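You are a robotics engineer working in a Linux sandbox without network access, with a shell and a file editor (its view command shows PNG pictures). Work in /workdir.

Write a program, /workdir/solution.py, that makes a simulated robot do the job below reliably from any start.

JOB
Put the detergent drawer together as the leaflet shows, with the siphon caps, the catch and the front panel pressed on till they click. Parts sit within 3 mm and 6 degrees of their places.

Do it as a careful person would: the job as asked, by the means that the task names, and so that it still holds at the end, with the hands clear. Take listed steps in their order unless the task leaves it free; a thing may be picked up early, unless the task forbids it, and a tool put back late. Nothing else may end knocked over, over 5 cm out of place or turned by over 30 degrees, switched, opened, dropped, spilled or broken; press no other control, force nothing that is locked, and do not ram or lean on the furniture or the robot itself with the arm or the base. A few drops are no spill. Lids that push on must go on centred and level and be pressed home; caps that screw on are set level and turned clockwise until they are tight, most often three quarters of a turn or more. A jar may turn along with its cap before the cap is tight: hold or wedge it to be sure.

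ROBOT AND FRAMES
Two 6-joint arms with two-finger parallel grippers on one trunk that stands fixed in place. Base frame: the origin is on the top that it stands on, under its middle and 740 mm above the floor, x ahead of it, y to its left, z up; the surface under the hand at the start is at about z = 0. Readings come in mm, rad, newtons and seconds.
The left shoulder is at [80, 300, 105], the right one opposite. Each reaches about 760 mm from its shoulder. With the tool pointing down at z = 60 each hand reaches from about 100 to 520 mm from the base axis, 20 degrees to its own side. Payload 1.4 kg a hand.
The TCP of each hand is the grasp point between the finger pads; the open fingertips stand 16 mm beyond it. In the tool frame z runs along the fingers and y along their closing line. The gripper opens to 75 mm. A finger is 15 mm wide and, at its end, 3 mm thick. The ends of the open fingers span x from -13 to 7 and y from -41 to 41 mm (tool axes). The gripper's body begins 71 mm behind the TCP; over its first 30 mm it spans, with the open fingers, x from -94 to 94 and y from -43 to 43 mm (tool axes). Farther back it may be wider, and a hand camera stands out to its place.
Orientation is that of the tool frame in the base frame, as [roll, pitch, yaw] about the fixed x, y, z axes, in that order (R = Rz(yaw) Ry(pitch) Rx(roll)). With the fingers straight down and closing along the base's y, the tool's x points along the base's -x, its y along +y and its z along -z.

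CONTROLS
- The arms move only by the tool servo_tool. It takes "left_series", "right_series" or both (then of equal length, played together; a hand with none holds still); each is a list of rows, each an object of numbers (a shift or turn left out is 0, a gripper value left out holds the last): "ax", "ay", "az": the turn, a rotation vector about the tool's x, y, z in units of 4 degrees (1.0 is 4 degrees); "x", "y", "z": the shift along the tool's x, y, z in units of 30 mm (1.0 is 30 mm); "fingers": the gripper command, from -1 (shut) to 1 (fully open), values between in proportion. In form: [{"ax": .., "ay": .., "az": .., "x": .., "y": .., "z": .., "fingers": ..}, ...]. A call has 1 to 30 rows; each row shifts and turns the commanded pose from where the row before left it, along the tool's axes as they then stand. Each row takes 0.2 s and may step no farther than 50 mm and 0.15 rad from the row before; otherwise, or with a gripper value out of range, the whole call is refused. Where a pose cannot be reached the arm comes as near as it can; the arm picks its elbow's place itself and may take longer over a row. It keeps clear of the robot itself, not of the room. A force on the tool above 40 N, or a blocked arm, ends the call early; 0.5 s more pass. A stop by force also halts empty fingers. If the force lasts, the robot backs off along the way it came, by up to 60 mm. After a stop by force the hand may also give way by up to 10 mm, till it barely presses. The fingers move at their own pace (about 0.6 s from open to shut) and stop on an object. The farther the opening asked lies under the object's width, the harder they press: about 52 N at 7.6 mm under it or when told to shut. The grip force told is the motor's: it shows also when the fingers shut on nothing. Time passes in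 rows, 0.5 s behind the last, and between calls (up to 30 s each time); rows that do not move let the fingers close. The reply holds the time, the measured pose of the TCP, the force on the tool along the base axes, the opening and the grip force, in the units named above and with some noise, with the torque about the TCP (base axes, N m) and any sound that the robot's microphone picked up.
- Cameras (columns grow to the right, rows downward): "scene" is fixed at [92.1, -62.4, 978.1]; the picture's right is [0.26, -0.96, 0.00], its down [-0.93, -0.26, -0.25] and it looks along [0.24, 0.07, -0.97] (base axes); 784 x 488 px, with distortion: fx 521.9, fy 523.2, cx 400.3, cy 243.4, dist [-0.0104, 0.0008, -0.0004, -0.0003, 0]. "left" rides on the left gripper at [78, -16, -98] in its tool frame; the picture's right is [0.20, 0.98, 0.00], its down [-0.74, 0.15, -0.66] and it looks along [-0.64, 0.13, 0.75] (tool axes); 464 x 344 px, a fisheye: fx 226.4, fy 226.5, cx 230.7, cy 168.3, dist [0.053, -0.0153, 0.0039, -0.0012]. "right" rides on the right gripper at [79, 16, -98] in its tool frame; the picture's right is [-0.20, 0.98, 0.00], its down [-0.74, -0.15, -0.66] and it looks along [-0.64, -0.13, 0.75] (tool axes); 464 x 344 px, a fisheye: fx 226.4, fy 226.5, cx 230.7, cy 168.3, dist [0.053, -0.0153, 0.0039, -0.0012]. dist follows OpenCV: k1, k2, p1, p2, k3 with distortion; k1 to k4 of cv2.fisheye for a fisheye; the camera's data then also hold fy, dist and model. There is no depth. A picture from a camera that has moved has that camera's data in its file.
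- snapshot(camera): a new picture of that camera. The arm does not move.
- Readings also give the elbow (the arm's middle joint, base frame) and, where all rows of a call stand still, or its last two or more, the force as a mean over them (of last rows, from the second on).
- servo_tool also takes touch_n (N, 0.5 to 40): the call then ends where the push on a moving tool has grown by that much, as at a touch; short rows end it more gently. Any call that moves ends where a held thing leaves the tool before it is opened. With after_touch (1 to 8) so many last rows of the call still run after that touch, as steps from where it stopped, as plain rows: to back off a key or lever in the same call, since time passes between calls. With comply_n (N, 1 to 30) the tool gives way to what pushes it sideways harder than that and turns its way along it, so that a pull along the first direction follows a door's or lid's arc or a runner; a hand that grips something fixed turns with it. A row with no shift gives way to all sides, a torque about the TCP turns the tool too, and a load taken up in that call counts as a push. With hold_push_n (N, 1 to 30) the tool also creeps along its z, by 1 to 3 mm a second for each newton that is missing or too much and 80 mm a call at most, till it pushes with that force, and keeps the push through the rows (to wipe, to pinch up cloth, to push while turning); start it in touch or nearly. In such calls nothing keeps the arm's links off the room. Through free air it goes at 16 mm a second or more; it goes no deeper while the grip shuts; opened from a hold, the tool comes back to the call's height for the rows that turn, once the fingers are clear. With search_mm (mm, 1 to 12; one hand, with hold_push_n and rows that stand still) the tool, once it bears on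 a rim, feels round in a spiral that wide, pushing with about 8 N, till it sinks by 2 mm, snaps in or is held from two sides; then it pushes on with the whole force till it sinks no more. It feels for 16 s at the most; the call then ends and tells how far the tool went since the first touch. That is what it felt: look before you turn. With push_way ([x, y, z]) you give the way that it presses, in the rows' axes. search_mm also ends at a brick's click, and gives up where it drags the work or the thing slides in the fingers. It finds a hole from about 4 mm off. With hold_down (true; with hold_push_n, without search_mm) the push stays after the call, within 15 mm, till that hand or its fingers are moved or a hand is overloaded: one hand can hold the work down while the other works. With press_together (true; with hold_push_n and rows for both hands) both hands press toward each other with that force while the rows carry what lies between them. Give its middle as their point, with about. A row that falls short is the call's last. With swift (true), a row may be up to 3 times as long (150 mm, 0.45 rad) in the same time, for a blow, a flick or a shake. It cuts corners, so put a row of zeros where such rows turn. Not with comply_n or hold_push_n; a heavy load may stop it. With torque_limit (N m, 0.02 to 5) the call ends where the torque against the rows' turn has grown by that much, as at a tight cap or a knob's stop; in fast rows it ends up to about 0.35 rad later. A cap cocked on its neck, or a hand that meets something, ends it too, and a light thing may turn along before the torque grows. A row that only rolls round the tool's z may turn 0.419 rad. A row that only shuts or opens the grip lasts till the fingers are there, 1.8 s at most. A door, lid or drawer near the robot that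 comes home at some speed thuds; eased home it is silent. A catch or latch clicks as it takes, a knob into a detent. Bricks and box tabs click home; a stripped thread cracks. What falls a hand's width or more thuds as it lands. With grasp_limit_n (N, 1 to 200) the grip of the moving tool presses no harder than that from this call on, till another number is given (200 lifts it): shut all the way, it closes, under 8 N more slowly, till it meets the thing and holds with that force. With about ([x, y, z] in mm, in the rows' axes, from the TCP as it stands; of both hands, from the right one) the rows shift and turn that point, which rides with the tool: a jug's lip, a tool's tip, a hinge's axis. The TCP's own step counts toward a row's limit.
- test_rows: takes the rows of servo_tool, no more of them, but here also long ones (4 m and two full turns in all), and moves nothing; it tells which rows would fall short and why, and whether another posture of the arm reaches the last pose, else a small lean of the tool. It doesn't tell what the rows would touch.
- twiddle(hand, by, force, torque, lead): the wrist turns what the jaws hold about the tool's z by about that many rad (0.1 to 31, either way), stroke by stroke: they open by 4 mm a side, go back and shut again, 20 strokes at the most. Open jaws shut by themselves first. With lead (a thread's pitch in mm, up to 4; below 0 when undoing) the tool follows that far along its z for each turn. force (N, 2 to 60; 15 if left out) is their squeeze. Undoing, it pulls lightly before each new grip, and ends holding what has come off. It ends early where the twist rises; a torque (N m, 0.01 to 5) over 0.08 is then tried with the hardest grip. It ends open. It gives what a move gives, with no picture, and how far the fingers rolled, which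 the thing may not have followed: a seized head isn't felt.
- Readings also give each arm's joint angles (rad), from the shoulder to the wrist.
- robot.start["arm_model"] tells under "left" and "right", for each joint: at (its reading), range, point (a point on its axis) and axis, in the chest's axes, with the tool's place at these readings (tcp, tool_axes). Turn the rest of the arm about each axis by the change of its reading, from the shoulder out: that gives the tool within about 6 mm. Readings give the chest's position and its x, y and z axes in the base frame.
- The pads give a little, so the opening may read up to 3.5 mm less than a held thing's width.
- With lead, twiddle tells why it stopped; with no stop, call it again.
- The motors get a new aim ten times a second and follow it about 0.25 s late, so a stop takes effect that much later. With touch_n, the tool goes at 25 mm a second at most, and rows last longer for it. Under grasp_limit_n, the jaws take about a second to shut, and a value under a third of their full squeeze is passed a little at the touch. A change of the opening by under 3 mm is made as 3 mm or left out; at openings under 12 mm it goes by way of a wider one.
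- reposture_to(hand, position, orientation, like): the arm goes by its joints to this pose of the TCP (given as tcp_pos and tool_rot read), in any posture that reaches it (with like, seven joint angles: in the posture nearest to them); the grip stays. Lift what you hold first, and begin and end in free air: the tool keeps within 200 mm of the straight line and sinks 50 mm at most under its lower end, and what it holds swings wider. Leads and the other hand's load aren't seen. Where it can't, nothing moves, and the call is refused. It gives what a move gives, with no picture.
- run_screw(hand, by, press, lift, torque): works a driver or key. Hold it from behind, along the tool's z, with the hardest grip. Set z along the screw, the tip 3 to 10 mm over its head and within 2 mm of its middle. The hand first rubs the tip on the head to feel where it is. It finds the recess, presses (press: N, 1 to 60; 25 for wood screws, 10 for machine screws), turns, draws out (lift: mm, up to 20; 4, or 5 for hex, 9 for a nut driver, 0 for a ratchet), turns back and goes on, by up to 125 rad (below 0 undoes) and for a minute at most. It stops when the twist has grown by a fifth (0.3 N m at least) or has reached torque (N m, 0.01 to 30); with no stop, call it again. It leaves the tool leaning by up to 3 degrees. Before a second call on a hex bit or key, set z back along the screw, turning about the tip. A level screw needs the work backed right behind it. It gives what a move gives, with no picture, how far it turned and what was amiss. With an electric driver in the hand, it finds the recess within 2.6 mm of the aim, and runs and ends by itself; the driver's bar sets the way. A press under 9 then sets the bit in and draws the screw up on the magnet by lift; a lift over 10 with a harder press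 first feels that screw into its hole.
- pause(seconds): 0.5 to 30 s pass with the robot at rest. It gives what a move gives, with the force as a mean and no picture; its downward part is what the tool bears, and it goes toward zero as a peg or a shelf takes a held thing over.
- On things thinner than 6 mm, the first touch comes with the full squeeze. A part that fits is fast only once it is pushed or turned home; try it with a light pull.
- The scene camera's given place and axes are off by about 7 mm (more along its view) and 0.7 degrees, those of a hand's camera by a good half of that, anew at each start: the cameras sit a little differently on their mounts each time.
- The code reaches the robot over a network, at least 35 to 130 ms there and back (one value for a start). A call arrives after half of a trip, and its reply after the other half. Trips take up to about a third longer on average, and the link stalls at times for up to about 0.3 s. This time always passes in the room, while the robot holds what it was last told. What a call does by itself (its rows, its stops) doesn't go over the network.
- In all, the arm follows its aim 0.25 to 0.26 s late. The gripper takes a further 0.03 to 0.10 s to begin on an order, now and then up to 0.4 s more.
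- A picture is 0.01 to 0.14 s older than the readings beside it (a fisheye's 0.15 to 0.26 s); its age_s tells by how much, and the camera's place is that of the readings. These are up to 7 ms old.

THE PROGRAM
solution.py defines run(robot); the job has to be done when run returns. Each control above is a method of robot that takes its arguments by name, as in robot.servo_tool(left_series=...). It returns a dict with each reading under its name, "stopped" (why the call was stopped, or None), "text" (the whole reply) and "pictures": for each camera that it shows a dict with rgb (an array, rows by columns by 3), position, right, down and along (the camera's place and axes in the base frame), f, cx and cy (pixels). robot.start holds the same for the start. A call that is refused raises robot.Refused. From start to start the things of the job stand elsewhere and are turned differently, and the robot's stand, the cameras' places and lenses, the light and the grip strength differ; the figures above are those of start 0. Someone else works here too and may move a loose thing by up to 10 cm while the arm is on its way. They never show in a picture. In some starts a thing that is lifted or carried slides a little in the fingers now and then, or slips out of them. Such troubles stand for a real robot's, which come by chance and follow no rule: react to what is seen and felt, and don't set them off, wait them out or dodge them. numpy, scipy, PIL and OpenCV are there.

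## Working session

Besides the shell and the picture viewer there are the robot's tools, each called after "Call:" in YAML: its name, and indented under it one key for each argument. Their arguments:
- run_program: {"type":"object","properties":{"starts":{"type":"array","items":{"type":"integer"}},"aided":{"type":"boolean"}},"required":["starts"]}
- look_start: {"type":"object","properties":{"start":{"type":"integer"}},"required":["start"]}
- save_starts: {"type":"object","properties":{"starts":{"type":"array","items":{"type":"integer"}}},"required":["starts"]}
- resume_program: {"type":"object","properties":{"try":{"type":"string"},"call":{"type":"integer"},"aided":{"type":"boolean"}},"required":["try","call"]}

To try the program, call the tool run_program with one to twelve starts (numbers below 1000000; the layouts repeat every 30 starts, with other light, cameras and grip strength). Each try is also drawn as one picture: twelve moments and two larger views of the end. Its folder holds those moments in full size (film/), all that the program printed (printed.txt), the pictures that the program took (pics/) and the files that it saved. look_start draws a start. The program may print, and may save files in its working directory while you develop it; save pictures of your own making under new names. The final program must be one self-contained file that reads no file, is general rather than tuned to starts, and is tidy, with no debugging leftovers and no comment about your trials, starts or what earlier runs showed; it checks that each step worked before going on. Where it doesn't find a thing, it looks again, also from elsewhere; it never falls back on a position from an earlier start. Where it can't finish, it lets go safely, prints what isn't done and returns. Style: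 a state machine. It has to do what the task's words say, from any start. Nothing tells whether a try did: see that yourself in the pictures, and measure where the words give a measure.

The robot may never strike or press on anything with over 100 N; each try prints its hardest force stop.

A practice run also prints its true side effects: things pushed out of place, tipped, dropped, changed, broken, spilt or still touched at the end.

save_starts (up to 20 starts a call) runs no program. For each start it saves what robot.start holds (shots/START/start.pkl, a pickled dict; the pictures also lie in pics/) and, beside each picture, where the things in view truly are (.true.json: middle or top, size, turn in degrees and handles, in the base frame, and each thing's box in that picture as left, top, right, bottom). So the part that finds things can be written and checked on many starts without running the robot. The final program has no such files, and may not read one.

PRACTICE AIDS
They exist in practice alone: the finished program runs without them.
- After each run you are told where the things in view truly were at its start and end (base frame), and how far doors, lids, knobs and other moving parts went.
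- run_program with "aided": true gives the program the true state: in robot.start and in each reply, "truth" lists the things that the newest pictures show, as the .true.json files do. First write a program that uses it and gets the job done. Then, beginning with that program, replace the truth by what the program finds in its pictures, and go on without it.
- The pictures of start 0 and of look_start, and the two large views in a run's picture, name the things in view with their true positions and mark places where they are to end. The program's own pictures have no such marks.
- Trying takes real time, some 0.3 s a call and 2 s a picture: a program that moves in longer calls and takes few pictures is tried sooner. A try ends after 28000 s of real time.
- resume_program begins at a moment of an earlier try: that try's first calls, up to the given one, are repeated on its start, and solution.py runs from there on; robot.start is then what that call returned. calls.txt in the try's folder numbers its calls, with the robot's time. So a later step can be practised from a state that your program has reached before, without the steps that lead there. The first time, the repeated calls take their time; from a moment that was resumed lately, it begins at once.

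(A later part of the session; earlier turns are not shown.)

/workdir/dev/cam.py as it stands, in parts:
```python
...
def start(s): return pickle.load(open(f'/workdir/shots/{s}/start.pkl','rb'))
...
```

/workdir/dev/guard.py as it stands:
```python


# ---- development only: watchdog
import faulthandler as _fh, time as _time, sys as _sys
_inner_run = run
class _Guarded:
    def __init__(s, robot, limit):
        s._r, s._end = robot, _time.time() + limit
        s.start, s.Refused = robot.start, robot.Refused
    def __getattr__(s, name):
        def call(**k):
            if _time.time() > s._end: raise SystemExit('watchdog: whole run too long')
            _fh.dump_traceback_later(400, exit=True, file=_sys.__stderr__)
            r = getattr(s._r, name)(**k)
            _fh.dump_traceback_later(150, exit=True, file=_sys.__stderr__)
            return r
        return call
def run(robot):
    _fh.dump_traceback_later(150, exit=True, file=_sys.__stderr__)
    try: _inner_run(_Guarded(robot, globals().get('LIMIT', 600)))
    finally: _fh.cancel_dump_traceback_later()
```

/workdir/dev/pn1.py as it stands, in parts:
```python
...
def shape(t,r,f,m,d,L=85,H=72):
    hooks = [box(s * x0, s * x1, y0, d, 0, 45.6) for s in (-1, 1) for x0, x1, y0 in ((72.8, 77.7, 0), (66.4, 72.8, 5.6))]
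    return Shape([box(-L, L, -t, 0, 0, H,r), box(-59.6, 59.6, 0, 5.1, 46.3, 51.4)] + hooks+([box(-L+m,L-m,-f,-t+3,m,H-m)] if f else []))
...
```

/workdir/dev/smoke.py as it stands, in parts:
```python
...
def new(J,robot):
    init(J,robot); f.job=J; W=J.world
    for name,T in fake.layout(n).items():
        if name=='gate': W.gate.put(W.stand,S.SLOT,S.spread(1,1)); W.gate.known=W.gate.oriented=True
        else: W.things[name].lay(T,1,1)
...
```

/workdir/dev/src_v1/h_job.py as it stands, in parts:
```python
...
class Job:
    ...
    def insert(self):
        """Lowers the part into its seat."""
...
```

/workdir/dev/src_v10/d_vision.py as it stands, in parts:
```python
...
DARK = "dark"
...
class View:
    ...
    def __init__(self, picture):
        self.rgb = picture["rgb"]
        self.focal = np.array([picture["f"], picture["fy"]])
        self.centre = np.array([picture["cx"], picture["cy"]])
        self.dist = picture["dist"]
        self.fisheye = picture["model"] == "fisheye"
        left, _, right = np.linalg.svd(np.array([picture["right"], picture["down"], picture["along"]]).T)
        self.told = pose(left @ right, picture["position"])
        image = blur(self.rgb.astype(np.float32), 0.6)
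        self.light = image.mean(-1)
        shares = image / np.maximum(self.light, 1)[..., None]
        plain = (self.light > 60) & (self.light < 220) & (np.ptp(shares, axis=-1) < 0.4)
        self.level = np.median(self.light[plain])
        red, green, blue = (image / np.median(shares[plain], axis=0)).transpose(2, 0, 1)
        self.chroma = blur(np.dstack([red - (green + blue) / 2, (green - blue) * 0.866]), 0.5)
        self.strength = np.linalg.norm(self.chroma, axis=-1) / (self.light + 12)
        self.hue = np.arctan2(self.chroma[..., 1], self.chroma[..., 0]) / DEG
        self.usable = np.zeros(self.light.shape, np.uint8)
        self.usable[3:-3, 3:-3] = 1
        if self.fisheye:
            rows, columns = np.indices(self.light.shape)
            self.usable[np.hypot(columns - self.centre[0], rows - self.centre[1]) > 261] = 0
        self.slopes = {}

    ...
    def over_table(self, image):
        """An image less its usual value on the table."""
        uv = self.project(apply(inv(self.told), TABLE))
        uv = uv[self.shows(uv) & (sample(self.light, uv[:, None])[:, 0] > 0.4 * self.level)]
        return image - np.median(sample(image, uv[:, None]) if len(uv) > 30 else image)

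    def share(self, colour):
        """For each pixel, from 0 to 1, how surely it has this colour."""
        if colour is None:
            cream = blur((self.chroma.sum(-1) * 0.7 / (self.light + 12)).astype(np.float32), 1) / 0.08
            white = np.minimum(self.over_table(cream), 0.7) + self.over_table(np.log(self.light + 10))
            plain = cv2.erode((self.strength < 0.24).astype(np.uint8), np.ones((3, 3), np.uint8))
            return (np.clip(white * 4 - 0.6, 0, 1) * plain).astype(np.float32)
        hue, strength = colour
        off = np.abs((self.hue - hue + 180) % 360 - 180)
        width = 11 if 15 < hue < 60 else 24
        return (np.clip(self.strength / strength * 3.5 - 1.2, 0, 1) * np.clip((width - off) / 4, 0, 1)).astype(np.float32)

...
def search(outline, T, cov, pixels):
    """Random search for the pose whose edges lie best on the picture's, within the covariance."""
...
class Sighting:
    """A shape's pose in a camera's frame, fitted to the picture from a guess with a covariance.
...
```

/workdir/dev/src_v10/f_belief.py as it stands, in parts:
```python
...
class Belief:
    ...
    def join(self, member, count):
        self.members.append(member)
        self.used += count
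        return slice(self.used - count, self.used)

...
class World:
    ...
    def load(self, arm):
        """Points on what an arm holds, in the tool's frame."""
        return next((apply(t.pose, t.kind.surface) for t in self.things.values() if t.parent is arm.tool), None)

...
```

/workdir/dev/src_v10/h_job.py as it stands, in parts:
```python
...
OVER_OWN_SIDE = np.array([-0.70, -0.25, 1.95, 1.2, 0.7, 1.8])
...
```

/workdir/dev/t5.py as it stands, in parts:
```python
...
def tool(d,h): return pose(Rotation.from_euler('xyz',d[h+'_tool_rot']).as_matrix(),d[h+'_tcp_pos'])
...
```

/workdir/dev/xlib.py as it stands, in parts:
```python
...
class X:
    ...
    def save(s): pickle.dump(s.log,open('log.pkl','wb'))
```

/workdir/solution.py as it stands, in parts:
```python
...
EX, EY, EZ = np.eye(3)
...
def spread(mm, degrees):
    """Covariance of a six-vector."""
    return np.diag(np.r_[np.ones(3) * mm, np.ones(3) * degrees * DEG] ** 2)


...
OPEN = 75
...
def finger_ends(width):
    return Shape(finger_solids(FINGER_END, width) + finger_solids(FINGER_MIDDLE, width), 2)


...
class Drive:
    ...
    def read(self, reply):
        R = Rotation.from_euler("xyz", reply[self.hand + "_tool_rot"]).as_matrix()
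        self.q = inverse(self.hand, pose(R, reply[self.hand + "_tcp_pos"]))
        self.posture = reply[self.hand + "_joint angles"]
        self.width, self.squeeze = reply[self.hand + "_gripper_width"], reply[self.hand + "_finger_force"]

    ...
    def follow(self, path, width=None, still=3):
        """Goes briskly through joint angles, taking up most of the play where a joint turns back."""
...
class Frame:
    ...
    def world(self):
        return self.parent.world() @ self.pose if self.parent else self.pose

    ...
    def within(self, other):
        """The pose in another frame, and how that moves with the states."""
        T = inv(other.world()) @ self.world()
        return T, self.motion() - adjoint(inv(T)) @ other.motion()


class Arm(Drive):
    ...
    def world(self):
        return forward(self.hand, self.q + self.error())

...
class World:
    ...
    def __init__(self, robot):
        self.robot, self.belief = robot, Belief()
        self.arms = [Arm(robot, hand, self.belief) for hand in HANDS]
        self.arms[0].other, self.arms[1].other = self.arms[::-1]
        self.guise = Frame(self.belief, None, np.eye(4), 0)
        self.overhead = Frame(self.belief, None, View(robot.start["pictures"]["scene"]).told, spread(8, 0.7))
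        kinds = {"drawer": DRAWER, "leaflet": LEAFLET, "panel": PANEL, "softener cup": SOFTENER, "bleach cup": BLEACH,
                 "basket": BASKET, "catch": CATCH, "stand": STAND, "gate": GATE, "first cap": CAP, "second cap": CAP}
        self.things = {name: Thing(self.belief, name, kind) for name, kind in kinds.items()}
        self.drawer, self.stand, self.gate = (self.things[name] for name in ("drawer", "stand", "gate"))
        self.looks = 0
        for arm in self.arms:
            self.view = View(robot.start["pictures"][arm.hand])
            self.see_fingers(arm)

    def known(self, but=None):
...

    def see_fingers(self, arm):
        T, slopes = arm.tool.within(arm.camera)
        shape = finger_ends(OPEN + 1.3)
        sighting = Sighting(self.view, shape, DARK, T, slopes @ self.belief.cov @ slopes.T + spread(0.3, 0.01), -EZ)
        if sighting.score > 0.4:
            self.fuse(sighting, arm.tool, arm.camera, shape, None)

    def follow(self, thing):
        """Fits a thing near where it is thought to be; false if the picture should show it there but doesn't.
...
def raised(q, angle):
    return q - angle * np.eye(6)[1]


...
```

Call:
save_starts:
  starts: [1120,1121,1122,1123,1124,1125,1126,1127,1128,1129,1130,1131,1132,1133,1134,1135,1136,1137,1138,1139]

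```text
shots/1120: start.pkl, pics/000_scene.true.json, pics/000_right.true.json, pics/000_left.true.json
shots/1121: start.pkl, pics/000_scene.true.json, pics/000_right.true.json, pics/000_left.true.json
shots/1122: start.pkl, pics/000_scene.true.json, pics/000_right.true.json, pics/000_left.true.json
shots/1123: start.pkl, pics/000_scene.true.json, pics/000_right.true.json, pics/000_left.true.json
shots/1124: start.pkl, pics/000_scene.true.json, pics/000_right.true.json, pics/000_left.true.json
shots/1125: start.pkl, pics/000_scene.true.json, pics/000_right.true.json, pics/000_left.true.json
shots/1126: start.pkl, pics/000_scene.true.json, pics/000_right.true.json, pics/000_left.true.json
shots/1127: start.pkl, pics/000_scene.true.json, pics/000_right.true.json, pics/000_left.true.json
shots/1128: start.pkl, pics/000_scene.true.json, pics/000_right.true.json, pics/000_left.true.json
shots/1129: start.pkl, pics/000_scene.true.json, pics/000_right.true.json, pics/000_left.true.json
shots/1130: start.pkl, pics/000_scene.true.json, pics/000_right.true.json, pics/000_left.true.json
shots/1131: start.pkl, pics/000_scene.true.json, pics/000_right.true.json, pics/000_left.true.json
shots/1132: start.pkl, pics/000_scene.true.json, pics/000_right.true.json, pics/000_left.true.json
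shots/1133: start.pkl, pics/000_scene.true.json, pics/000_right.true.json, pics/000_left.true.json
shots/1134: start.pkl, pics/000_scene.true.json, pics/000_right.true.json, pics/000_left.true.json
shots/1135: start.pkl, pics/000_scene.true.json, pics/000_right.true.json, pics/000_left.true.json
shots/1136: start.pkl, pics/000_scene.true.json, pics/000_right.true.json, pics/000_left.true.json
shots/1137: start.pkl, pics/000_scene.true.json, pics/000_right.true.json, pics/000_left.true.json
shots/1138: start.pkl, pics/000_scene.true.json, pics/000_right.true.json, pics/000_left.true.json
shots/1139: start.pkl, pics/000_scene.true.json, pics/000_right.true.json, pics/000_left.true.json
```

Call:
save_starts:
  starts: [1140,1141,1142,1143,1144,1145,1146,1147,1148,1149,1150,1151,1152,1153,1154,1155,1156,1157,1158,1159]

```text
shots/1140: start.pkl, pics/000_scene.true.json, pics/000_right.true.json, pics/000_left.true.json
shots/1141: start.pkl, pics/000_scene.true.json, pics/000_right.true.json, pics/000_left.true.json
shots/1142: start.pkl, pics/000_scene.true.json, pics/000_right.true.json, pics/000_left.true.json
shots/1143: start.pkl, pics/000_scene.true.json, pics/000_right.true.json, pics/000_left.true.json
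shots/1144: start.pkl, pics/000_scene.true.json, pics/000_right.true.json, pics/000_left.true.json
shots/1145: start.pkl, pics/000_scene.true.json, pics/000_right.true.json, pics/000_left.true.json
shots/1146: start.pkl, pics/000_scene.true.json, pics/000_right.true.json, pics/000_left.true.json
shots/1147: start.pkl, pics/000_scene.true.json, pics/000_right.true.json, pics/000_left.true.json
shots/1148: start.pkl, pics/000_scene.true.json, pics/000_right.true.json, pics/000_left.true.json
shots/1149: start.pkl, pics/000_scene.true.json, pics/000_right.true.json, pics/000_left.true.json
shots/1150: start.pkl, pics/000_scene.true.json, pics/000_right.true.json, pics/000_left.true.json
shots/1151: start.pkl, pics/000_scene.true.json, pics/000_right.true.json, pics/000_left.true.json
shots/1152: start.pkl, pics/000_scene.true.json, pics/000_right.true.json, pics/000_left.true.json
shots/1153: start.pkl, pics/000_scene.true.json, pics/000_right.true.json, pics/000_left.true.json
shots/1154: start.pkl, pics/000_scene.true.json, pics/000_right.true.json, pics/000_left.true.json
shots/1155: start.pkl, pics/000_scene.true.json, pics/000_right.true.json, pics/000_left.true.json
shots/1156: start.pkl, pics/000_scene.true.json, pics/000_right.true.json, pics/000_left.true.json
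shots/1157: start.pkl, pics/000_scene.true.json, pics/000_right.true.json, pics/000_left.true.json
shots/1158: start.pkl, pics/000_scene.true.json, pics/000_right.true.json, pics/000_left.true.json
shots/1159: start.pkl, pics/000_scene.true.json, pics/000_right.true.json, pics/000_left.true.json
```

Call:
save_starts:
  starts: [1160,1161,1162,1163,1164,1165,1166,1167,1168,1169,1170,1171,1172,1173,1174,1175,1176,1177,1178,1179]

```text
shots/1160: start.pkl, pics/000_scene.true.json, pics/000_right.true.json, pics/000_left.true.json
shots/1161: start.pkl, pics/000_scene.true.json, pics/000_right.true.json, pics/000_left.true.json
shots/1162: start.pkl, pics/000_scene.true.json, pics/000_right.true.json, pics/000_left.true.json
shots/1163: start.pkl, pics/000_scene.true.json, pics/000_right.true.json, pics/000_left.true.json
shots/1164: start.pkl, pics/000_scene.true.json, pics/000_right.true.json, pics/000_left.true.json
shots/1165: start.pkl, pics/000_scene.true.json, pics/000_right.true.json, pics/000_left.true.json
shots/1166: start.pkl, pics/000_scene.true.json, pics/000_right.true.json, pics/000_left.true.json
shots/1167: start.pkl, pics/000_scene.true.json, pics/000_right.true.json, pics/000_left.true.json
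shots/1168: start.pkl, pics/000_scene.true.json, pics/000_right.true.json, pics/000_left.true.json
shots/1169: start.pkl, pics/000_scene.true.json, pics/000_right.true.json, pics/000_left.true.json
shots/1170: start.pkl, pics/000_scene.true.json, pics/000_right.true.json, pics/000_left.true.json
shots/1171: start.pkl, pics/000_scene.true.json, pics/000_right.true.json, pics/000_left.true.json
shots/1172: start.pkl, pics/000_scene.true.json, pics/000_right.true.json, pics/000_left.true.json
shots/1173: start.pkl, pics/000_scene.true.json, pics/000_right.true.json, pics/000_left.true.json
shots/1174: start.pkl, pics/000_scene.true.json, pics/000_right.true.json, pics/000_left.true.json
shots/1175: start.pkl, pics/000_scene.true.json, pics/000_right.true.json, pics/000_left.true.json
shots/1176: start.pkl, pics/000_scene.true.json, pics/000_right.true.json, pics/000_left.true.json
shots/1177: start.pkl, pics/000_scene.true.json, pics/000_right.true.json, pics/000_left.true.json
shots/1178: start.pkl, pics/000_scene.true.json, pics/000_right.true.json, pics/000_left.true.json
shots/1179: start.pkl, pics/000_scene.true.json, pics/000_right.true.json, pics/000_left.true.json
```

Call:
save_starts:
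  starts: [1180,1181,1182,1183,1184,1185,1186,1187,1188,1189,1190,1191,1192,1193,1194,1195,1196,1197,1198,1199]

```text
shots/1180: start.pkl, pics/000_scene.true.json, pics/000_right.true.json, pics/000_left.true.json
shots/1181: start.pkl, pics/000_scene.true.json, pics/000_right.true.json, pics/000_left.true.json
shots/1182: start.pkl, pics/000_scene.true.json, pics/000_right.true.json, pics/000_left.true.json
shots/1183: start.pkl, pics/000_scene.true.json, pics/000_right.true.json, pics/000_left.true.json
shots/1184: start.pkl, pics/000_scene.true.json, pics/000_right.true.json, pics/000_left.true.json
shots/1185: start.pkl, pics/000_scene.true.json, pics/000_right.true.json, pics/000_left.true.json
shots/1186: start.pkl, pics/000_scene.true.json, pics/000_right.true.json, pics/000_left.true.json
shots/1187: start.pkl, pics/000_scene.true.json, pics/000_right.true.json, pics/000_left.true.json
shots/1188: start.pkl, pics/000_scene.true.json, pics/000_right.true.json, pics/000_left.true.json
shots/1189: start.pkl, pics/000_scene.true.json, pics/000_right.true.json, pics/000_left.true.json
shots/1190: start.pkl, pics/000_scene.true.json, pics/000_right.true.json, pics/000_left.true.json
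shots/1191: start.pkl, pics/000_scene.true.json, pics/000_right.true.json, pics/000_left.true.json
shots/1192: start.pkl, pics/000_scene.true.json, pics/000_right.true.json, pics/000_left.true.json
shots/1193: start.pkl, pics/000_scene.true.json, pics/000_right.true.json, pics/000_left.true.json
shots/1194: start.pkl, pics/000_scene.true.json, pics/000_right.true.json, pics/000_left.true.json
shots/1195: start.pkl, pics/000_scene.true.json, pics/000_right.true.json, pics/000_left.true.json
shots/1196: start.pkl, pics/000_scene.true.json, pics/000_right.true.json, pics/000_left.true.json
shots/1197: start.pkl, pics/000_scene.true.json, pics/000_right.true.json, pics/000_left.true.json
shots/1198: start.pkl, pics/000_scene.true.json, pics/000_right.true.json, pics/000_left.true.json
shots/1199: start.pkl, pics/000_scene.true.json, pics/000_right.true.json, pics/000_left.true.json
```

```bash
cd /workdir; cat > dev/casts.py <<'EOF'
import glob,re,numpy as np,cv2,pickle
from PIL import Image
seen={}
for p in glob.glob('shots/*/pics/000_*.png')+glob.glob('runs/*/pics/000_*.png'):
    m=re.search(r'(?:shots/|_start)(\d+)/pics/000_(\w+)\.png',p)
    if m and m.group(2) in('left','right','scene'): seen.setdefault((int(m.group(1)),m.group(2)),p)
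rows=[]
for (s,c),p in sorted(seen.items()):
    a=np.asarray(Image.open(p).convert('RGB')).astype(np.float32)
    h,w=a.shape[:2]
    b=a[:h*6//10,w//6:5*w//6] if c!='scene' else a
    g=b[...,1]; noise=np.median(np.abs(g-cv2.GaussianBlur(g,(0,0),1.5)))
    full=a[:,w//6:5*w//6]
    gg=full[...,1]
    g1=np.hypot(*np.gradient(cv2.GaussianBlur(gg,(0,0),0.5)));g2=np.hypot(*np.gradient(cv2.GaussianBlur(gg,(0,0),2)))
    sharp=np.percentile(g1,99.5)/np.percentile(g2,99.5)
    b=b.reshape(-1,3); b=b[b.sum(1)>60]
    rg,bg=np.log((b[:,0]+1)/(b[:,1]+1)),np.log((b[:,2]+1)/(b[:,1]+1))
    rows.append((s,c,np.median(b[:,1]),np.median(rg),np.median(bg),(a.max(2)>=253).mean(),np.percentile(gg,5)/np.median(b[:,1]),noise,sharp))
pickle.dump((seen,rows),open('dev/casts.pkl','wb'))
np.set_printoptions(suppress=True,linewidth=160)
print(len({r[0] for r in rows}),'starts')
names='level r/g b/g clipped black noise sharp'.split()
for cam in('scene','hand'):
    R=[r for r in rows if (r[1]=='scene')==(cam=='scene')]
    v=np.array([r[2:] for r in R]); print(cam)
    for k,n in enumerate(names):
        o=np.argsort(v[:,k])
        print('  %-8s'%n,np.round(np.percentile(v[:,k],[1,50,99]),2),'low',' '.join('%d%s=%.2f'%(R[i][0],R[i][1][0],v[i,k]) for i in o[:4]),'| high',' '.join('%d%s=%.2f'%(R[i][0],R[i][1][0],v[i,k]) for i in o[::-1][:4]))
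EOF
python3 dev/casts.py
```

```text
350 starts
scene
  level    [ 99.49 129.   176.  ] low 1014s=89.00 232s=91.00 1165s=97.00 1019s=99.00 | high 7s=208.00 1052s=186.00 1123s=181.00 1082s=176.00
  r/g      [-0.04  0.05  0.13] low 309s=-0.06 193s=-0.05 196s=-0.04 1109s=-0.04 | high 1016s=0.17 1046s=0.16 10s=0.14 186s=0.14
  b/g      [-0.19 -0.09 -0.  ] low 1016s=-0.22 245s=-0.22 1116s=-0.20 1003s=-0.19 | high 1125s=0.01 196s=0.01 1091s=0.00 1074s=0.00
  clipped  [0.  0.  0.1] low 0s=0.00 1s=0.00 1198s=0.00 1196s=0.00 | high 299s=0.17 1052s=0.14 7s=0.13 1032s=0.10
  black    [0.25 0.38 0.5 ] low 1014s=0.22 1167s=0.24 1137s=0.25 1135s=0.25 | high 308s=0.57 1126s=0.51 218s=0.51 1096s=0.51
  noise    [0.66 1.07 1.99] low 1010s=0.65 1058s=0.65 159s=0.65 1102s=0.66 | high 1060s=2.12 1187s=2.00 1178s=2.00 1099s=1.99
  sharp    [2.09 2.66 3.45] low 310s=2.04 164s=2.04 168s=2.05 211s=2.09 | high 185s=3.56 158s=3.56 1178s=3.49 1192s=3.47
hand
  level    [ 79.99 112.   154.  ] low 172l=73.00 167l=76.00 1116l=77.00 1037l=77.00 | high 1007r=198.00 1180r=161.00 1088r=158.00 215r=157.00
  r/g      [-0.05  0.04  0.12] low 1027l=-0.23 1056l=-0.10 189l=-0.10 1022r=-0.07 | high 315l=0.68 243r=0.19 1010l=0.14 243l=0.13
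  b/g      [-0.17 -0.08  0.01] low 315l=-0.51 1r=-0.20 1010l=-0.19 1050l=-0.18 | high 173r=0.09 1027l=0.07 1094r=0.03 24r=0.02
  clipped  [0.   0.   0.05] low 1070r=0.00 1065r=0.00 1066r=0.00 1067l=0.00 | high 1007r=0.24 315l=0.23 20l=0.12 215r=0.08
  black    [0.22 0.29 0.38] low 312r=0.21 225r=0.21 1010r=0.22 185r=0.22 | high 20l=0.39 306l=0.39 18l=0.38 1156l=0.38
  noise    [0.48 0.87 1.83] low 231l=0.44 156r=0.46 222r=0.46 1011l=0.47 | high 316l=2.01 1155l=1.93 226l=1.88 165l=1.88
  sharp    [1.66 2.02 2.43] low 1144r=1.61 171l=1.62 159r=1.63 1l=1.65 | high 16l=2.57 1117l=2.47 1159l=2.46 1009l=2.46
```

```bash
cd /workdir; python3 - <<'EOF'
import pickle
from PIL import Image, ImageDraw
seen,rows=pickle.load(open('dev/casts.pkl','rb'))
keys=[(1007,'right'),(1027,'left'),(243,'right'),(20,'left'),(172,'left'),(173,'right'),(7,'scene'),(1052,'scene'),(1014,'scene')]
W=Image.new('RGB',(1392,344*2+290))
for i,k in enumerate(keys):
    im=Image.open(seen[k]).convert('RGB')
    if k[1]=='scene': im=im.resize((464,289))
    ImageDraw.Draw(im).text((60,5),str(k),fill=(255,0,0))
    W.paste(im,(464*(i%3),344*(i//3)))
W.save('view/a.png')
EOF
ls dev | tr '\n' ' '; cat dev/smoke.py | head -60; cat dev/build.sh
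```

```text
a1.py a2.py a3.py a4.py a5.py a6.py a7.py bias.py bias2.py bias3.py bias4.py build.sh c1.py cam.py cands.py casts.pkl casts.py catchcrop.py catchend.py crop.py depths.py drops.py dry.py e1.py edges.py f1.py f2.py facing.py facing2.py facing3.py fake.py final_030.py final_034.py fing.py fz.py fz2.py fz3.py g2.py g3.py gates.py glimpse.py grips.py guard.py heldviews.py hem.py hookgrips.py jl.py kin.py ld.py leaf.py leaf2.py lean.py lib.py lk.sh m1.py mark.py mark2.py mark3.py measure.py mksurv.py models.py mont.py ov.py p1.py p2.py p3.py p4.py p5.py pn1.py q1.py q2.py q3.py q4.py q5.py rb1.py rb2.py replay.py rests.py rival.py rival2.py rival3.py rl.py rw.py s1.py scr.py seq.py settle.py sheet.py smoke.py snaps.py src_v1 src_v10 src_v2 src_v3 src_v4 src_v5 src_v6 src_v7 src_v8 src_v9 st.sh surp.py surv.py surveys t.sh t1.py t2.pkl t2.py t3.py t4.py t5.py t6.py t7.pkl t7.py t8.py thin.py tr.sh trace.py trk.py truthw.py v1.py vis.py weak.py white.py x1.py x2.py x3.py x4.py x5.py xlib.py xlib2.py y1.py y2.py y3.py y4.py y5.py "runs the built solution.py (with tracing) on the kinematic stand-in"
import os,sys,shutil
shutil.rmtree('/tmp/smoke',ignore_errors=True); os.makedirs('/tmp/smoke'); sys.path[:0]=['/workdir','/workdir/dev']
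import fake, numpy as np
os.chdir('/tmp/smoke')
import solution as S
n=int(sys.argv[1]); f=fake.Fake(n)
def look(W,arm=None,only=None):
    W.looks+=1; W.camera=arm.camera if arm else W.overhead
    for t in W.known():
        if isinstance(t.parent,S.Thing): W.belief.cov[t.rows,t.rows]*=0.1
    for t in W.known(): t.look=W.looks; t.confirmed=True
S.World.look=look; S.World.face=lambda W,t:True; S.ribbing=fake.ribbing
class P:
    def __get__(s,o,t): return sys._getframe(1) and next((fr.f_code.co_name.replace('push','press') for fr in frames() if fr.f_code.co_name in(('press','push')[len(sys.argv)>2],'grip')),'')
def frames():
    fr=sys._getframe()
    while fr: yield fr; fr=fr.f_back
fake.Fake.state=P()
init=S.Job.__init__
def new(J,robot):
    init(J,robot); f.job=J; W=J.world
    for name,T in fake.layout(n).items():
        if name=='gate': W.gate.put(W.stand,S.SLOT,S.spread(1,1)); W.gate.known=W.gate.oriented=True
        else: W.things[name].lay(T,1,1)
S.Job.__init__=new
S.OVERLAYS=False
S.run(f)
#!/bin/bash
# build.sh [extra python lines]: development build
cd /workdir; cat src/*.py > solution.py; echo -e "\n$1\n" >> solution.py; cat dev/trace.py dev/guard.py >> solution.py; python3 -m py_compile solution.py
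```

View /workdir/view/a.png

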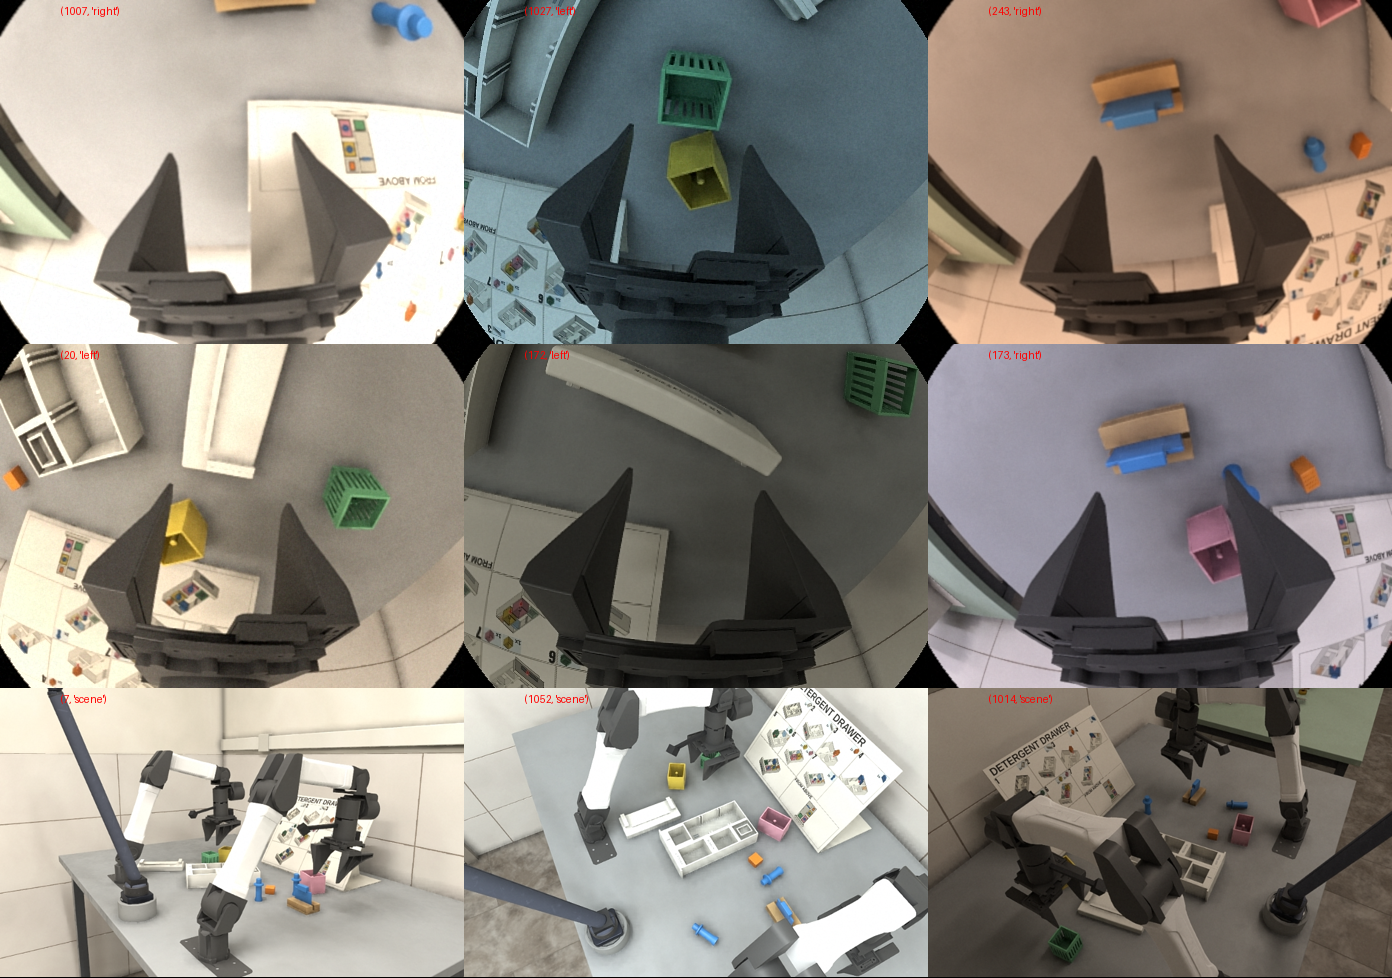

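```bash
cd /workdir; grep -n "class View" -B16 src/*.py | cut -c1-160; grep -n "def recover" -A42 src/h_job.py; grep -n "def survey" -A32 src/h_job.py; grep -n "\.rgb" dev/trace.py dev/guard.py src/*.py
```

```text
src/d_vision.py-4-BLOOM = 0.26  # pixels by which a lit face seems to overhang its edge
src/d_vision.py-5-TABLE = np.array(grid(range(120, 521, 20), range(-500, 501, 20), [0]))
src/d_vision.py-6-
src/d_vision.py-7-
src/d_vision.py-8-def blur(image, sigma):
src/d_vision.py-9-    return cv2.GaussianBlur(image, (0, 0), sigma)
src/d_vision.py-10-
src/d_vision.py-11-
src/d_vision.py-12-def sample(image, uv, how=cv2.INTER_LINEAR):
src/d_vision.py-13-    """Values of an image at pixel places; zero outside."""
src/d_vision.py-14-    shape = uv.shape[:-1] + image.shape[2:]
src/d_vision.py-15-    if uv.size == 0:
src/d_vision.py-16-        return np.zeros(shape)
src/d_vision.py-17-    return cv2.remap(image, uv.astype(np.float32).reshape(len(uv), -1, 2), None, how).reshape(shape)
src/d_vision.py-18-
src/d_vision.py-19-
src/d_vision.py:20:class View:
609:    def recover(self):
610-        """After a halt: gets clear, with the part unless it is in place, and avoids that posture from now on."""
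611-        arm, part = self.halted, self.part
612-        arm.shunned.append((arm.q, 3))
613-        if part and part.parent is arm.tool:
614-            placing = self.interrupted in (self.lower, self.press, self.release, self.set_down, self.lower_here)
615-            if self.holds() and placing and (arm.clicked or self.height_over(self.tool_at_place()) < 6):
616-                return self.release
617-            self.taps += 2
618-            return self.start_over
619-        if arm.squeeze > 10 and arm.width > 1.5:
620-            arm.fingers(arm.width + 8)
621-        self.rise(arm)
622-        if not part or not self.steps:
623-            return self.search if self.steps else self.finish
624-        if part.held():
625-            return self.start_over
626-        return self.check if part.parent is self.host and self.interrupted not in (self.reach, self.straddle, self.grip) else self.inspect
627-
628-    def abandon(self):
629-        """After too many halts: leaves the remaining steps, and has the part in the hand put away."""
630-        self.undone += [step.part for step in self.steps[1:]]
631-        del self.steps[1:]
632-        self.plans, self.taps, self.pushes = max(self.plans, MOST_PLANS), MOST_TAPS, MOST_PUSHES
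633-        return self.recover
634-
635-    def finish(self):
636-        for arm in self.world.arms:
637-            self.park(arm)
638-
639-
640-def run(robot):
641-    Job(robot).run()
202:    def survey(self):
203-        """Looks over the table from both hands and from above."""
204-        world = self.world
205-        for arm in world.arms:
206-            arm.follow([raised(arm.q, arm.q[1] + 0.25), OVER_OWN_SIDE], 0)
207-        for camera in (None, *world.arms):
208-            world.look(camera)
209-        for arm in world.arms:
210-            arm.follow([OVER_MIDDLE])
211-            world.look(arm)
212-            arm.follow([ASIDE])
213-        world.look()
214-        return self.search
215-
216-    def search(self):
217-        """Looks from elsewhere for what is missing, and from close by at what has been seen only once."""
218-        world = self.world
219-        wanted = [self.part] if self.part else list(world.things.values())
220-        spots = np.array(grid((420, 160), (-150, 150, -450, 450), [20])) + self.rng.normal(size=(8, 3)) * [30, 30, 0]
221-        if self.part:
222-            spots = np.vstack([self.part.middle() * [1, 1, 0] + 20 * EZ] * 2 + [spots])
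223-            spots = spots[np.argsort(np.linalg.norm(spots - spots[0], axis=1))]
224-            for arm in world.arms:
225-                self.park(arm)
226-            world.look()
227-        for spot in spots:
228-            for thing in wanted:
229-                if thing.known and not thing.confirmed:
230-                    self.look_closely(thing)
231-                    thing.known = world.seen(thing)
232-            if all(thing.known and thing.confirmed for thing in wanted):
233-                break
234-            world.look(self.view(world.arms, spot[None], (280, 380)))
dev/trace.py:25:    v = W.view; im = cv2.resize(v.rgb[:, :, ::-1], None, fx=z, fy=z, interpolation=cv2.INTER_CUBIC); back = inv(W.camera.world())
src/d_vision.py:24:        self.rgb = picture["rgb"]
src/d_vision.py:31:        image = blur(self.rgb.astype(np.float32), 0.6)
```

```bash
cd /workdir; cat > dev/wb.py <<'EOF'
import glob,numpy as np,cv2,random
from PIL import Image
def blur(i,s): return cv2.GaussianBlur(i,(0,0),s)
def old(rgb):
    image=blur(rgb.astype(np.float32),0.6); light=image.mean(-1); shares=image/np.maximum(light,1)[...,None]
    plain=(light>60)&(light<220)&(np.ptp(shares,axis=-1)<0.4)
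    return np.median(shares[plain],axis=0),np.median(light[plain])
def new(rgb):
    pixels=blur(rgb.astype(np.float32),0.6).reshape(-1,3); light=pixels.mean(1)
    lit=(light>0.55*np.percentile(light,60))&(pixels.max(1)<235)
    light,shares=light[lit],pixels[lit]/light[lit,None]
    plain=np.ptp(shares/np.median(shares,axis=0),axis=1)<0.35
    return np.median(shares[plain],axis=0),np.median(light[plain])
P=glob.glob('runs/03[45]_*/pics/*.png'); random.seed(0); random.shuffle(P); P=[p for p in P if '315' not in p.split('/')[1]][:1200]
D=[]
for p in P:
    a=np.asarray(Image.open(p).convert('RGB')); (g0,l0),(g1,l1)=old(a),new(a)
    D.append([*(g1/g0-1),l1/l0-1])
D=np.array(D); np.set_printoptions(suppress=True,precision=3)
print(np.percentile(D,[0,1,10,50,90,99,100],axis=0))
for i in np.argsort(-np.abs(D[:,:3]).max(1))[:6]: print(P[i],D[i])
for p in ['shots/315/pics/000_left.png','shots/1007/pics/000_right.png','shots/1027/pics/000_left.png']:
    a=np.asarray(Image.open(p).convert('RGB')); print(p,old(a),new(a))
EOF
python3 dev/wb.py 2>&1 | grep -v Warn
```

```text
  return _methods._mean(a, axis=axis, dtype=dtype,
  ret = um.true_divide(
  ret = ret.dtype.type(ret / rcount)
[[-0.004 -0.001 -0.008 -0.098]
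 [-0.003 -0.    -0.002 -0.036]
 [-0.001 -0.    -0.001 -0.009]
 [ 0.    -0.     0.     0.003]
 [ 0.001  0.     0.001  0.022]
 [ 0.002  0.     0.004  0.057]
 [ 0.005  0.001  0.008  0.172]]
runs/035_start320/pics/311_right.png [ 0.003 -0.    -0.008 -0.002]
runs/035_start319/pics/052_left.png [-0.004 -0.     0.008  0.024]
runs/035_start312/pics/165_left.png [ 0.005  0.001 -0.007 -0.039]
runs/034_start304/pics/129_left.png [ 0.003  0.    -0.007  0.048]
runs/035_start319/pics/137_right.png [-0.001 -0.     0.007  0.015]
runs/035_start322/pics/122_right.png [-0.004 -0.     0.006 -0.033]
shots/315/pics/000_left.png (array([nan, nan, nan], dtype=float32), np.float32(nan)) (array([1.661, 0.834, 0.504], dtype=float32), np.float32(117.5332))
shots/1007/pics/000_right.png (array([1.061, 1.004, 0.935], dtype=float32), np.float32(184.66956)) (array([1.057, 1.004, 0.939], dtype=float32), np.float32(193.55359))
shots/1027/pics/000_left.png (array([0.837, 1.042, 1.123], dtype=float32), np.float32(98.90717)) (array([0.836, 1.042, 1.123], dtype=float32), np.float32(98.55321))
```

```bash
cd /workdir; python3 - <<'EOF'
import re
p='src/d_vision.py'; s=open(p).read()
old=s[s.index("        image = blur(self.rgb.astype(np.float32), 0.6)\n"):s.index("        self.chroma = blur(")]
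new='''        cast, self.level = usual_grey(self.rgb)
        image = self.rgb / cast
        burnt = self.rgb >= 250
        image = blur(np.where(burnt, image.max(-1, keepdims=True), image), 0.6)
        self.light = image.mean(-1)
        red, green, blue = image.transpose(2, 0, 1)
'''
s=s.replace(old,new)
s=s.replace('''class View:
    """A picture with its lens, split into brightness and colour."""
''','''def usual_grey(rgb):
    """A picture's colour cast and brightness, taking most of its well-lit parts to be grey."""
    pixels = blur(rgb.astype(np.float32), 0.6).reshape(-1, 3)
    light = pixels.mean(1)
    lit = (light > 0.55 * np.percentile(light, 60)) & (pixels.max(1) < 235)
    light, shares = light[lit], pixels[lit] / light[lit, None]
    plain = np.ptp(shares / np.median(shares, axis=0), axis=1) < 0.35
    return np.median(shares[plain], axis=0), np.median(light[plain])


class View:
    """A picture with its lens, freed of its cast and split into brightness and colour.

    A burnt-out channel is taken to be no weaker than the others.
    """
''')
open(p,'w').write(s)
import glob
p=[f for f in glob.glob('src/*.py') if 'def see_fingers' in open(f).read()][0]; s=open(p).read()
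s=s.replace('''        self.looks = 0
        for arm in self.arms:
            self.view = View(robot.start["pictures"][arm.hand])
            self.see_fingers(arm)
''','''        self.looks = 0
''')
s=s.replace('''    def see_fingers(self, arm):
        T, slopes = arm.tool.within(arm.camera)
        shape = finger_ends(OPEN + 1.3)
        sighting = Sighting(self.view, shape, DARK, T, slopes @ self.belief.cov @ slopes.T + spread(0.3, 0.01), -EZ)
''','''    def see_fingers(self, arm):
        """Learns how a camera sits on its hand from the open fingers in its first picture."""
        T, slopes = arm.tool.within(arm.camera)
        view, shape = View(self.robot.start["pictures"][arm.hand]), finger_ends(OPEN + 1.3)
        sighting = Sighting(view, shape, DARK, T, slopes @ self.belief.cov @ slopes.T + spread(0.3, 0.01), -EZ)
''')
open(p,'w').write(s)
p='src/h_job.py'; s=open(p).read()
s=s.replace('''        world = self.world
        for arm in world.arms:
            arm.follow([raised(arm.q, arm.q[1] + 0.25), OVER_OWN_SIDE], 0)
''','''        world = self.world
        for arm in world.arms:
            world.see_fingers(arm)
        for arm in world.arms:
            arm.follow([raised(arm.q, arm.q[1] + 0.25), OVER_OWN_SIDE], 0)
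''')
open(p,'w').write(s)
EOF
diff -r dev/src_v10 src; grep -n "see_fingers\|\.view\b" dev/trace.py dev/guard.py | head; grep -n "world.view\|self.view\b" src/h_job.py src/g_*.py | head -20
cat src/*.py > solution.py
python3 - <<'EOF'
import sys,pickle,numpy as np,cv2
sys.path.insert(0,'/workdir'); import solution as S
from PIL import Image
out=[]
for n,c in [(315,'left'),(1007,'right'),(1027,'left')]:
    st=pickle.load(open('/workdir/shots/%d/start.pkl'%n,'rb'))
    v=S.View(st['pictures'][c]); print(v.light.dtype,v.chroma.dtype,v.level,v.rgb.dtype)
    cast,_=S.usual_grey(v.rgb); im=v.rgb/cast; im=np.where(v.rgb>=250,im.max(-1,keepdims=True),im)
    lab=np.zeros_like(im)
    for col,rgb in [(None,(255,255,255)),(S.PINK,(255,100,180)),(S.YELLOW,(255,255,0)),(S.GREEN,(0,255,0)),(S.BLUE,(0,80,255)),(S.ORANGE,(255,100,0)),(S.BROWN,(120,70,20))]:
        sh=v.share(col)[...,None]; lab=lab*(1-sh)+sh*np.array(rgb)
    out.append(np.vstack([im,lab]))
Image.fromarray(np.clip(np.hstack(out),0,255).astype(np.uint8)).save('/workdir/view/a.png')
EOF
```

```text
diff -r dev/src_v10/d_vision.py src/d_vision.py
19a20,29
> def usual_grey(rgb):
>     """A picture's colour cast and brightness, taking most of its well-lit parts to be grey."""
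>     pixels = blur(rgb.astype(np.float32), 0.6).reshape(-1, 3)
>     light = pixels.mean(1)
>     lit = (light > 0.55 * np.percentile(light, 60)) & (pixels.max(1) < 235)
>     light, shares = light[lit], pixels[lit] / light[lit, None]
>     plain = np.ptp(shares / np.median(shares, axis=0), axis=1) < 0.35
>     return np.median(shares[plain], axis=0), np.median(light[plain])
> 
> 
21c31,34
<     """A picture with its lens, split into brightness and colour."""
---
>     """A picture with its lens, freed of its cast and split into brightness and colour.
> 
>     A burnt-out channel is taken to be no weaker than the others.
>     """
31c44,47
<         image = blur(self.rgb.astype(np.float32), 0.6)
---
>         cast, self.level = usual_grey(self.rgb)
>         image = self.rgb / cast
>         burnt = self.rgb >= 250
>         image = blur(np.where(burnt, image.max(-1, keepdims=True), image), 0.6)
33,36c49
<         shares = image / np.maximum(self.light, 1)[..., None]
<         plain = (self.light > 60) & (self.light < 220) & (np.ptp(shares, axis=-1) < 0.4)
<         self.level = np.median(self.light[plain])
<         red, green, blue = (image / np.median(shares[plain], axis=0)).transpose(2, 0, 1)
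---
>         red, green, blue = image.transpose(2, 0, 1)
diff -r dev/src_v10/f_belief.py src/f_belief.py
253,255d252
<         for arm in self.arms:
<             self.view = View(robot.start["pictures"][arm.hand])
<             self.see_fingers(arm)
354a352
>         """Learns how a camera sits on its hand from the open fingers in its first picture."""
356,357c354,355
<         shape = finger_ends(OPEN + 1.3)
<         sighting = Sighting(self.view, shape, DARK, T, slopes @ self.belief.cov @ slopes.T + spread(0.3, 0.01), -EZ)
---
>         view, shape = View(self.robot.start["pictures"][arm.hand]), finger_ends(OPEN + 1.3)
>         sighting = Sighting(view, shape, DARK, T, slopes @ self.belief.cov @ slopes.T + spread(0.3, 0.01), -EZ)
diff -r dev/src_v10/h_job.py src/h_job.py
205a206,207
>             world.see_fingers(arm)
>         for arm in world.arms:
dev/trace.py:25:    v = W.view; im = cv2.resize(v.rgb[:, :, ::-1], None, fx=z, fy=z, interpolation=cv2.INTER_CUBIC); back = inv(W.camera.world())
src/h_job.py:96:            return self.view(arms, points, distances, judge)
src/h_job.py:100:        self.world.look(self.view(self.world.arms, apply(thing.world(), thing.kind.surface)))
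src/h_job.py:236:            world.look(self.view(world.arms, spot[None], (280, 380)))
src/h_job.py:307:            arm = self.view(world.arms, apply(T, part.kind.surface), (150, 240), lambda rays: (rays @ rays_used.T > 0.985).sum(1)
src/h_job.py:316:                scores = np.maximum(scores, [ribbing(world.view, part.within(arm.camera)[0] @ way) for way in ways])
src/h_job.py:332:            arm = self.view(world.arms, apply(T, part.kind.surface), (190, 280),
src/h_job.py:454:        self.helper = self.view([arm.other], points, (200, 330), lambda rays: 2 * (rays @ own) ** 2 + 2 * (rays[:, 2] + 0.6) ** 2)
src/h_job.py:554:            camera = camera or self.view(world.arms, apply(part.world(), part.kind.surface), (170, 280),
float32 float32 117.5332 uint8
float32 float32 193.55359 uint8
float32 float32 98.55321 uint8
```

View /workdir/view/a.png

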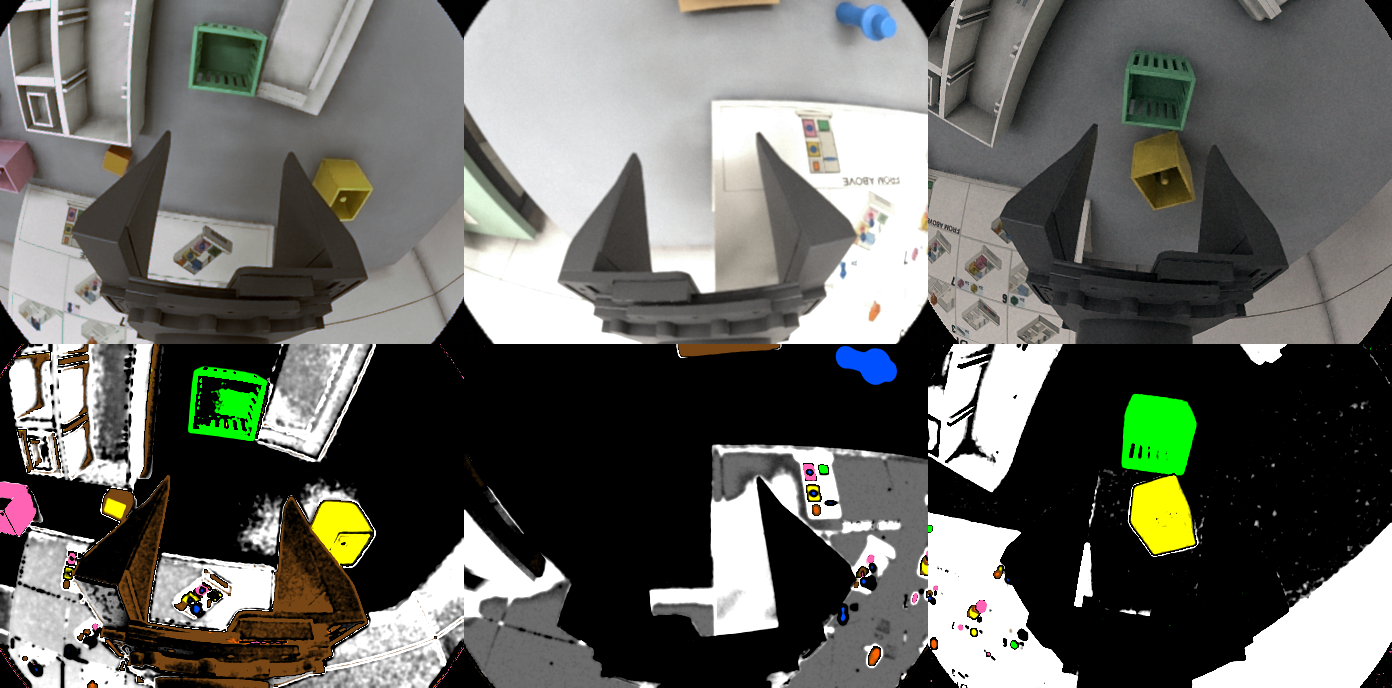

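```bash
cd /workdir; python3 - <<'EOF'
p='src/d_vision.py'; s=open(p).read()
s=s.replace('''        self.light = image.mean(-1)
        red, green''','''        self.light, self.burnt = image.mean(-1), burnt.any(-1).astype(np.float32)
        red, green''')
s=s.replace('''self.over_table(np.log(self.light + 10))
''','''self.over_table(np.log(self.light + 10) + 0.2 * self.burnt)
''')
open(p,'w').write(s)
EOF
dev/build.sh "LIMIT=3600\nOVERLAYS=True"; timeout 300 python3 dev/smoke.py 3 2>&1 | tail -3; cat dev/st.sh dev/t.sh dev/guard.py
```

```text
not done: second cap
not done: catch
[178 0s] plans/taps panel:3/3
#!/bin/bash
# st.sh run from to: states only
awk -F'[][ ]' -v a=$2 -v b=$3 '$2>=a && $2<=b' runs/$1/trace.txt | grep -vE "off |glide|truth|  look|servo|repos|ribbing" | sed -E 's/ cpu [0-9]+//; s/^\[([0-9]+) [0-9]+s\]/\1/; s/ sd \[[^]]*\]//' | cut -c1-110 | paste -sd'|' | cut -c1-${4:-4000}
#!/bin/bash
# t.sh run from to [exclude]: short trace
dev/tr.sh $1 $2 $3 "${4:-look|truth}" 400 | sed -E 's/ sd \[[^]]*\]//; s/ lead \[[^]]*\]//; s/ inhand $//; s/^\[([0-9]+) [0-9]+s\]/\1/; s/servo //; s/ rows / /; s/; the commanded.*//; s/, the hardest at.*//; s/, / /g; s/\[ /[/g' | cut -c1-${5:-170}


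# ---- development only: watchdog
import faulthandler as _fh, time as _time, sys as _sys
_inner_run = run
class _Guarded:
    def __init__(s, robot, limit):
        s._r, s._end = robot, _time.time() + limit
        s.start, s.Refused = robot.start, robot.Refused
    def __getattr__(s, name):
        def call(**k):
            if _time.time() > s._end: raise SystemExit('watchdog: whole run too long')
            _fh.dump_traceback_later(400, exit=True, file=_sys.__stderr__)
            r = getattr(s._r, name)(**k)
            _fh.dump_traceback_later(150, exit=True, file=_sys.__stderr__)
            return r
        return call
def run(robot):
    _fh.dump_traceback_later(150, exit=True, file=_sys.__stderr__)
    try: _inner_run(_Guarded(robot, globals().get('LIMIT', 600)))
    finally: _fh.cancel_dump_traceback_later()
```

```bash
cd /workdir; timeout 300 python3 dev/smoke.py 3 2>&1 | grep -iE "halted|not done|error" | sort | uniq -c | head; echo ---- old; cp solution.py /tmp/new_dev.py; cat dev/src_v10/*.py > solution.py; echo -e "\nLIMIT=3600\nOVERLAYS=True\n" >> solution.py; cat dev/trace.py dev/guard.py >> solution.py;  timeout 250 python3 dev/smoke.py 3 2>&1 | grep -iE "halted|not done|error" | sort | uniq -c | head; cp /tmp/new_dev.py solution.py
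```

```text
     40 AttributeError: 'World' object has no attribute 'view'
     40 halted: 'World' object has no attribute 'view'
      1 not done: basket
      1 not done: bleach cup
      1 not done: catch
      1 not done: first cap
      1 not done: gate
      1 not done: second cap
      1 not done: softener cup
---- old
```

```bash
cd /workdir; python3 - <<'EOF'
p='src/f_belief.py'; s=open(p).read()
s=s.replace("        self.looks = 0\n","        self.looks, self.view, self.camera = 0, None, None\n")
open(p,'w').write(s)
EOF
dev/build.sh "LIMIT=3600\nOVERLAYS=True"; timeout 400 python3 dev/smoke.py 3 2>&1 | tail -2
```

```text
[215 0s] finish second cap cpu 24
[218 0s] plans/taps panel:3/3 catch:2/0 gate:1/0 basket:1/0 bleach:1/0 softener:1/0 first:2/0 second:2/0
```

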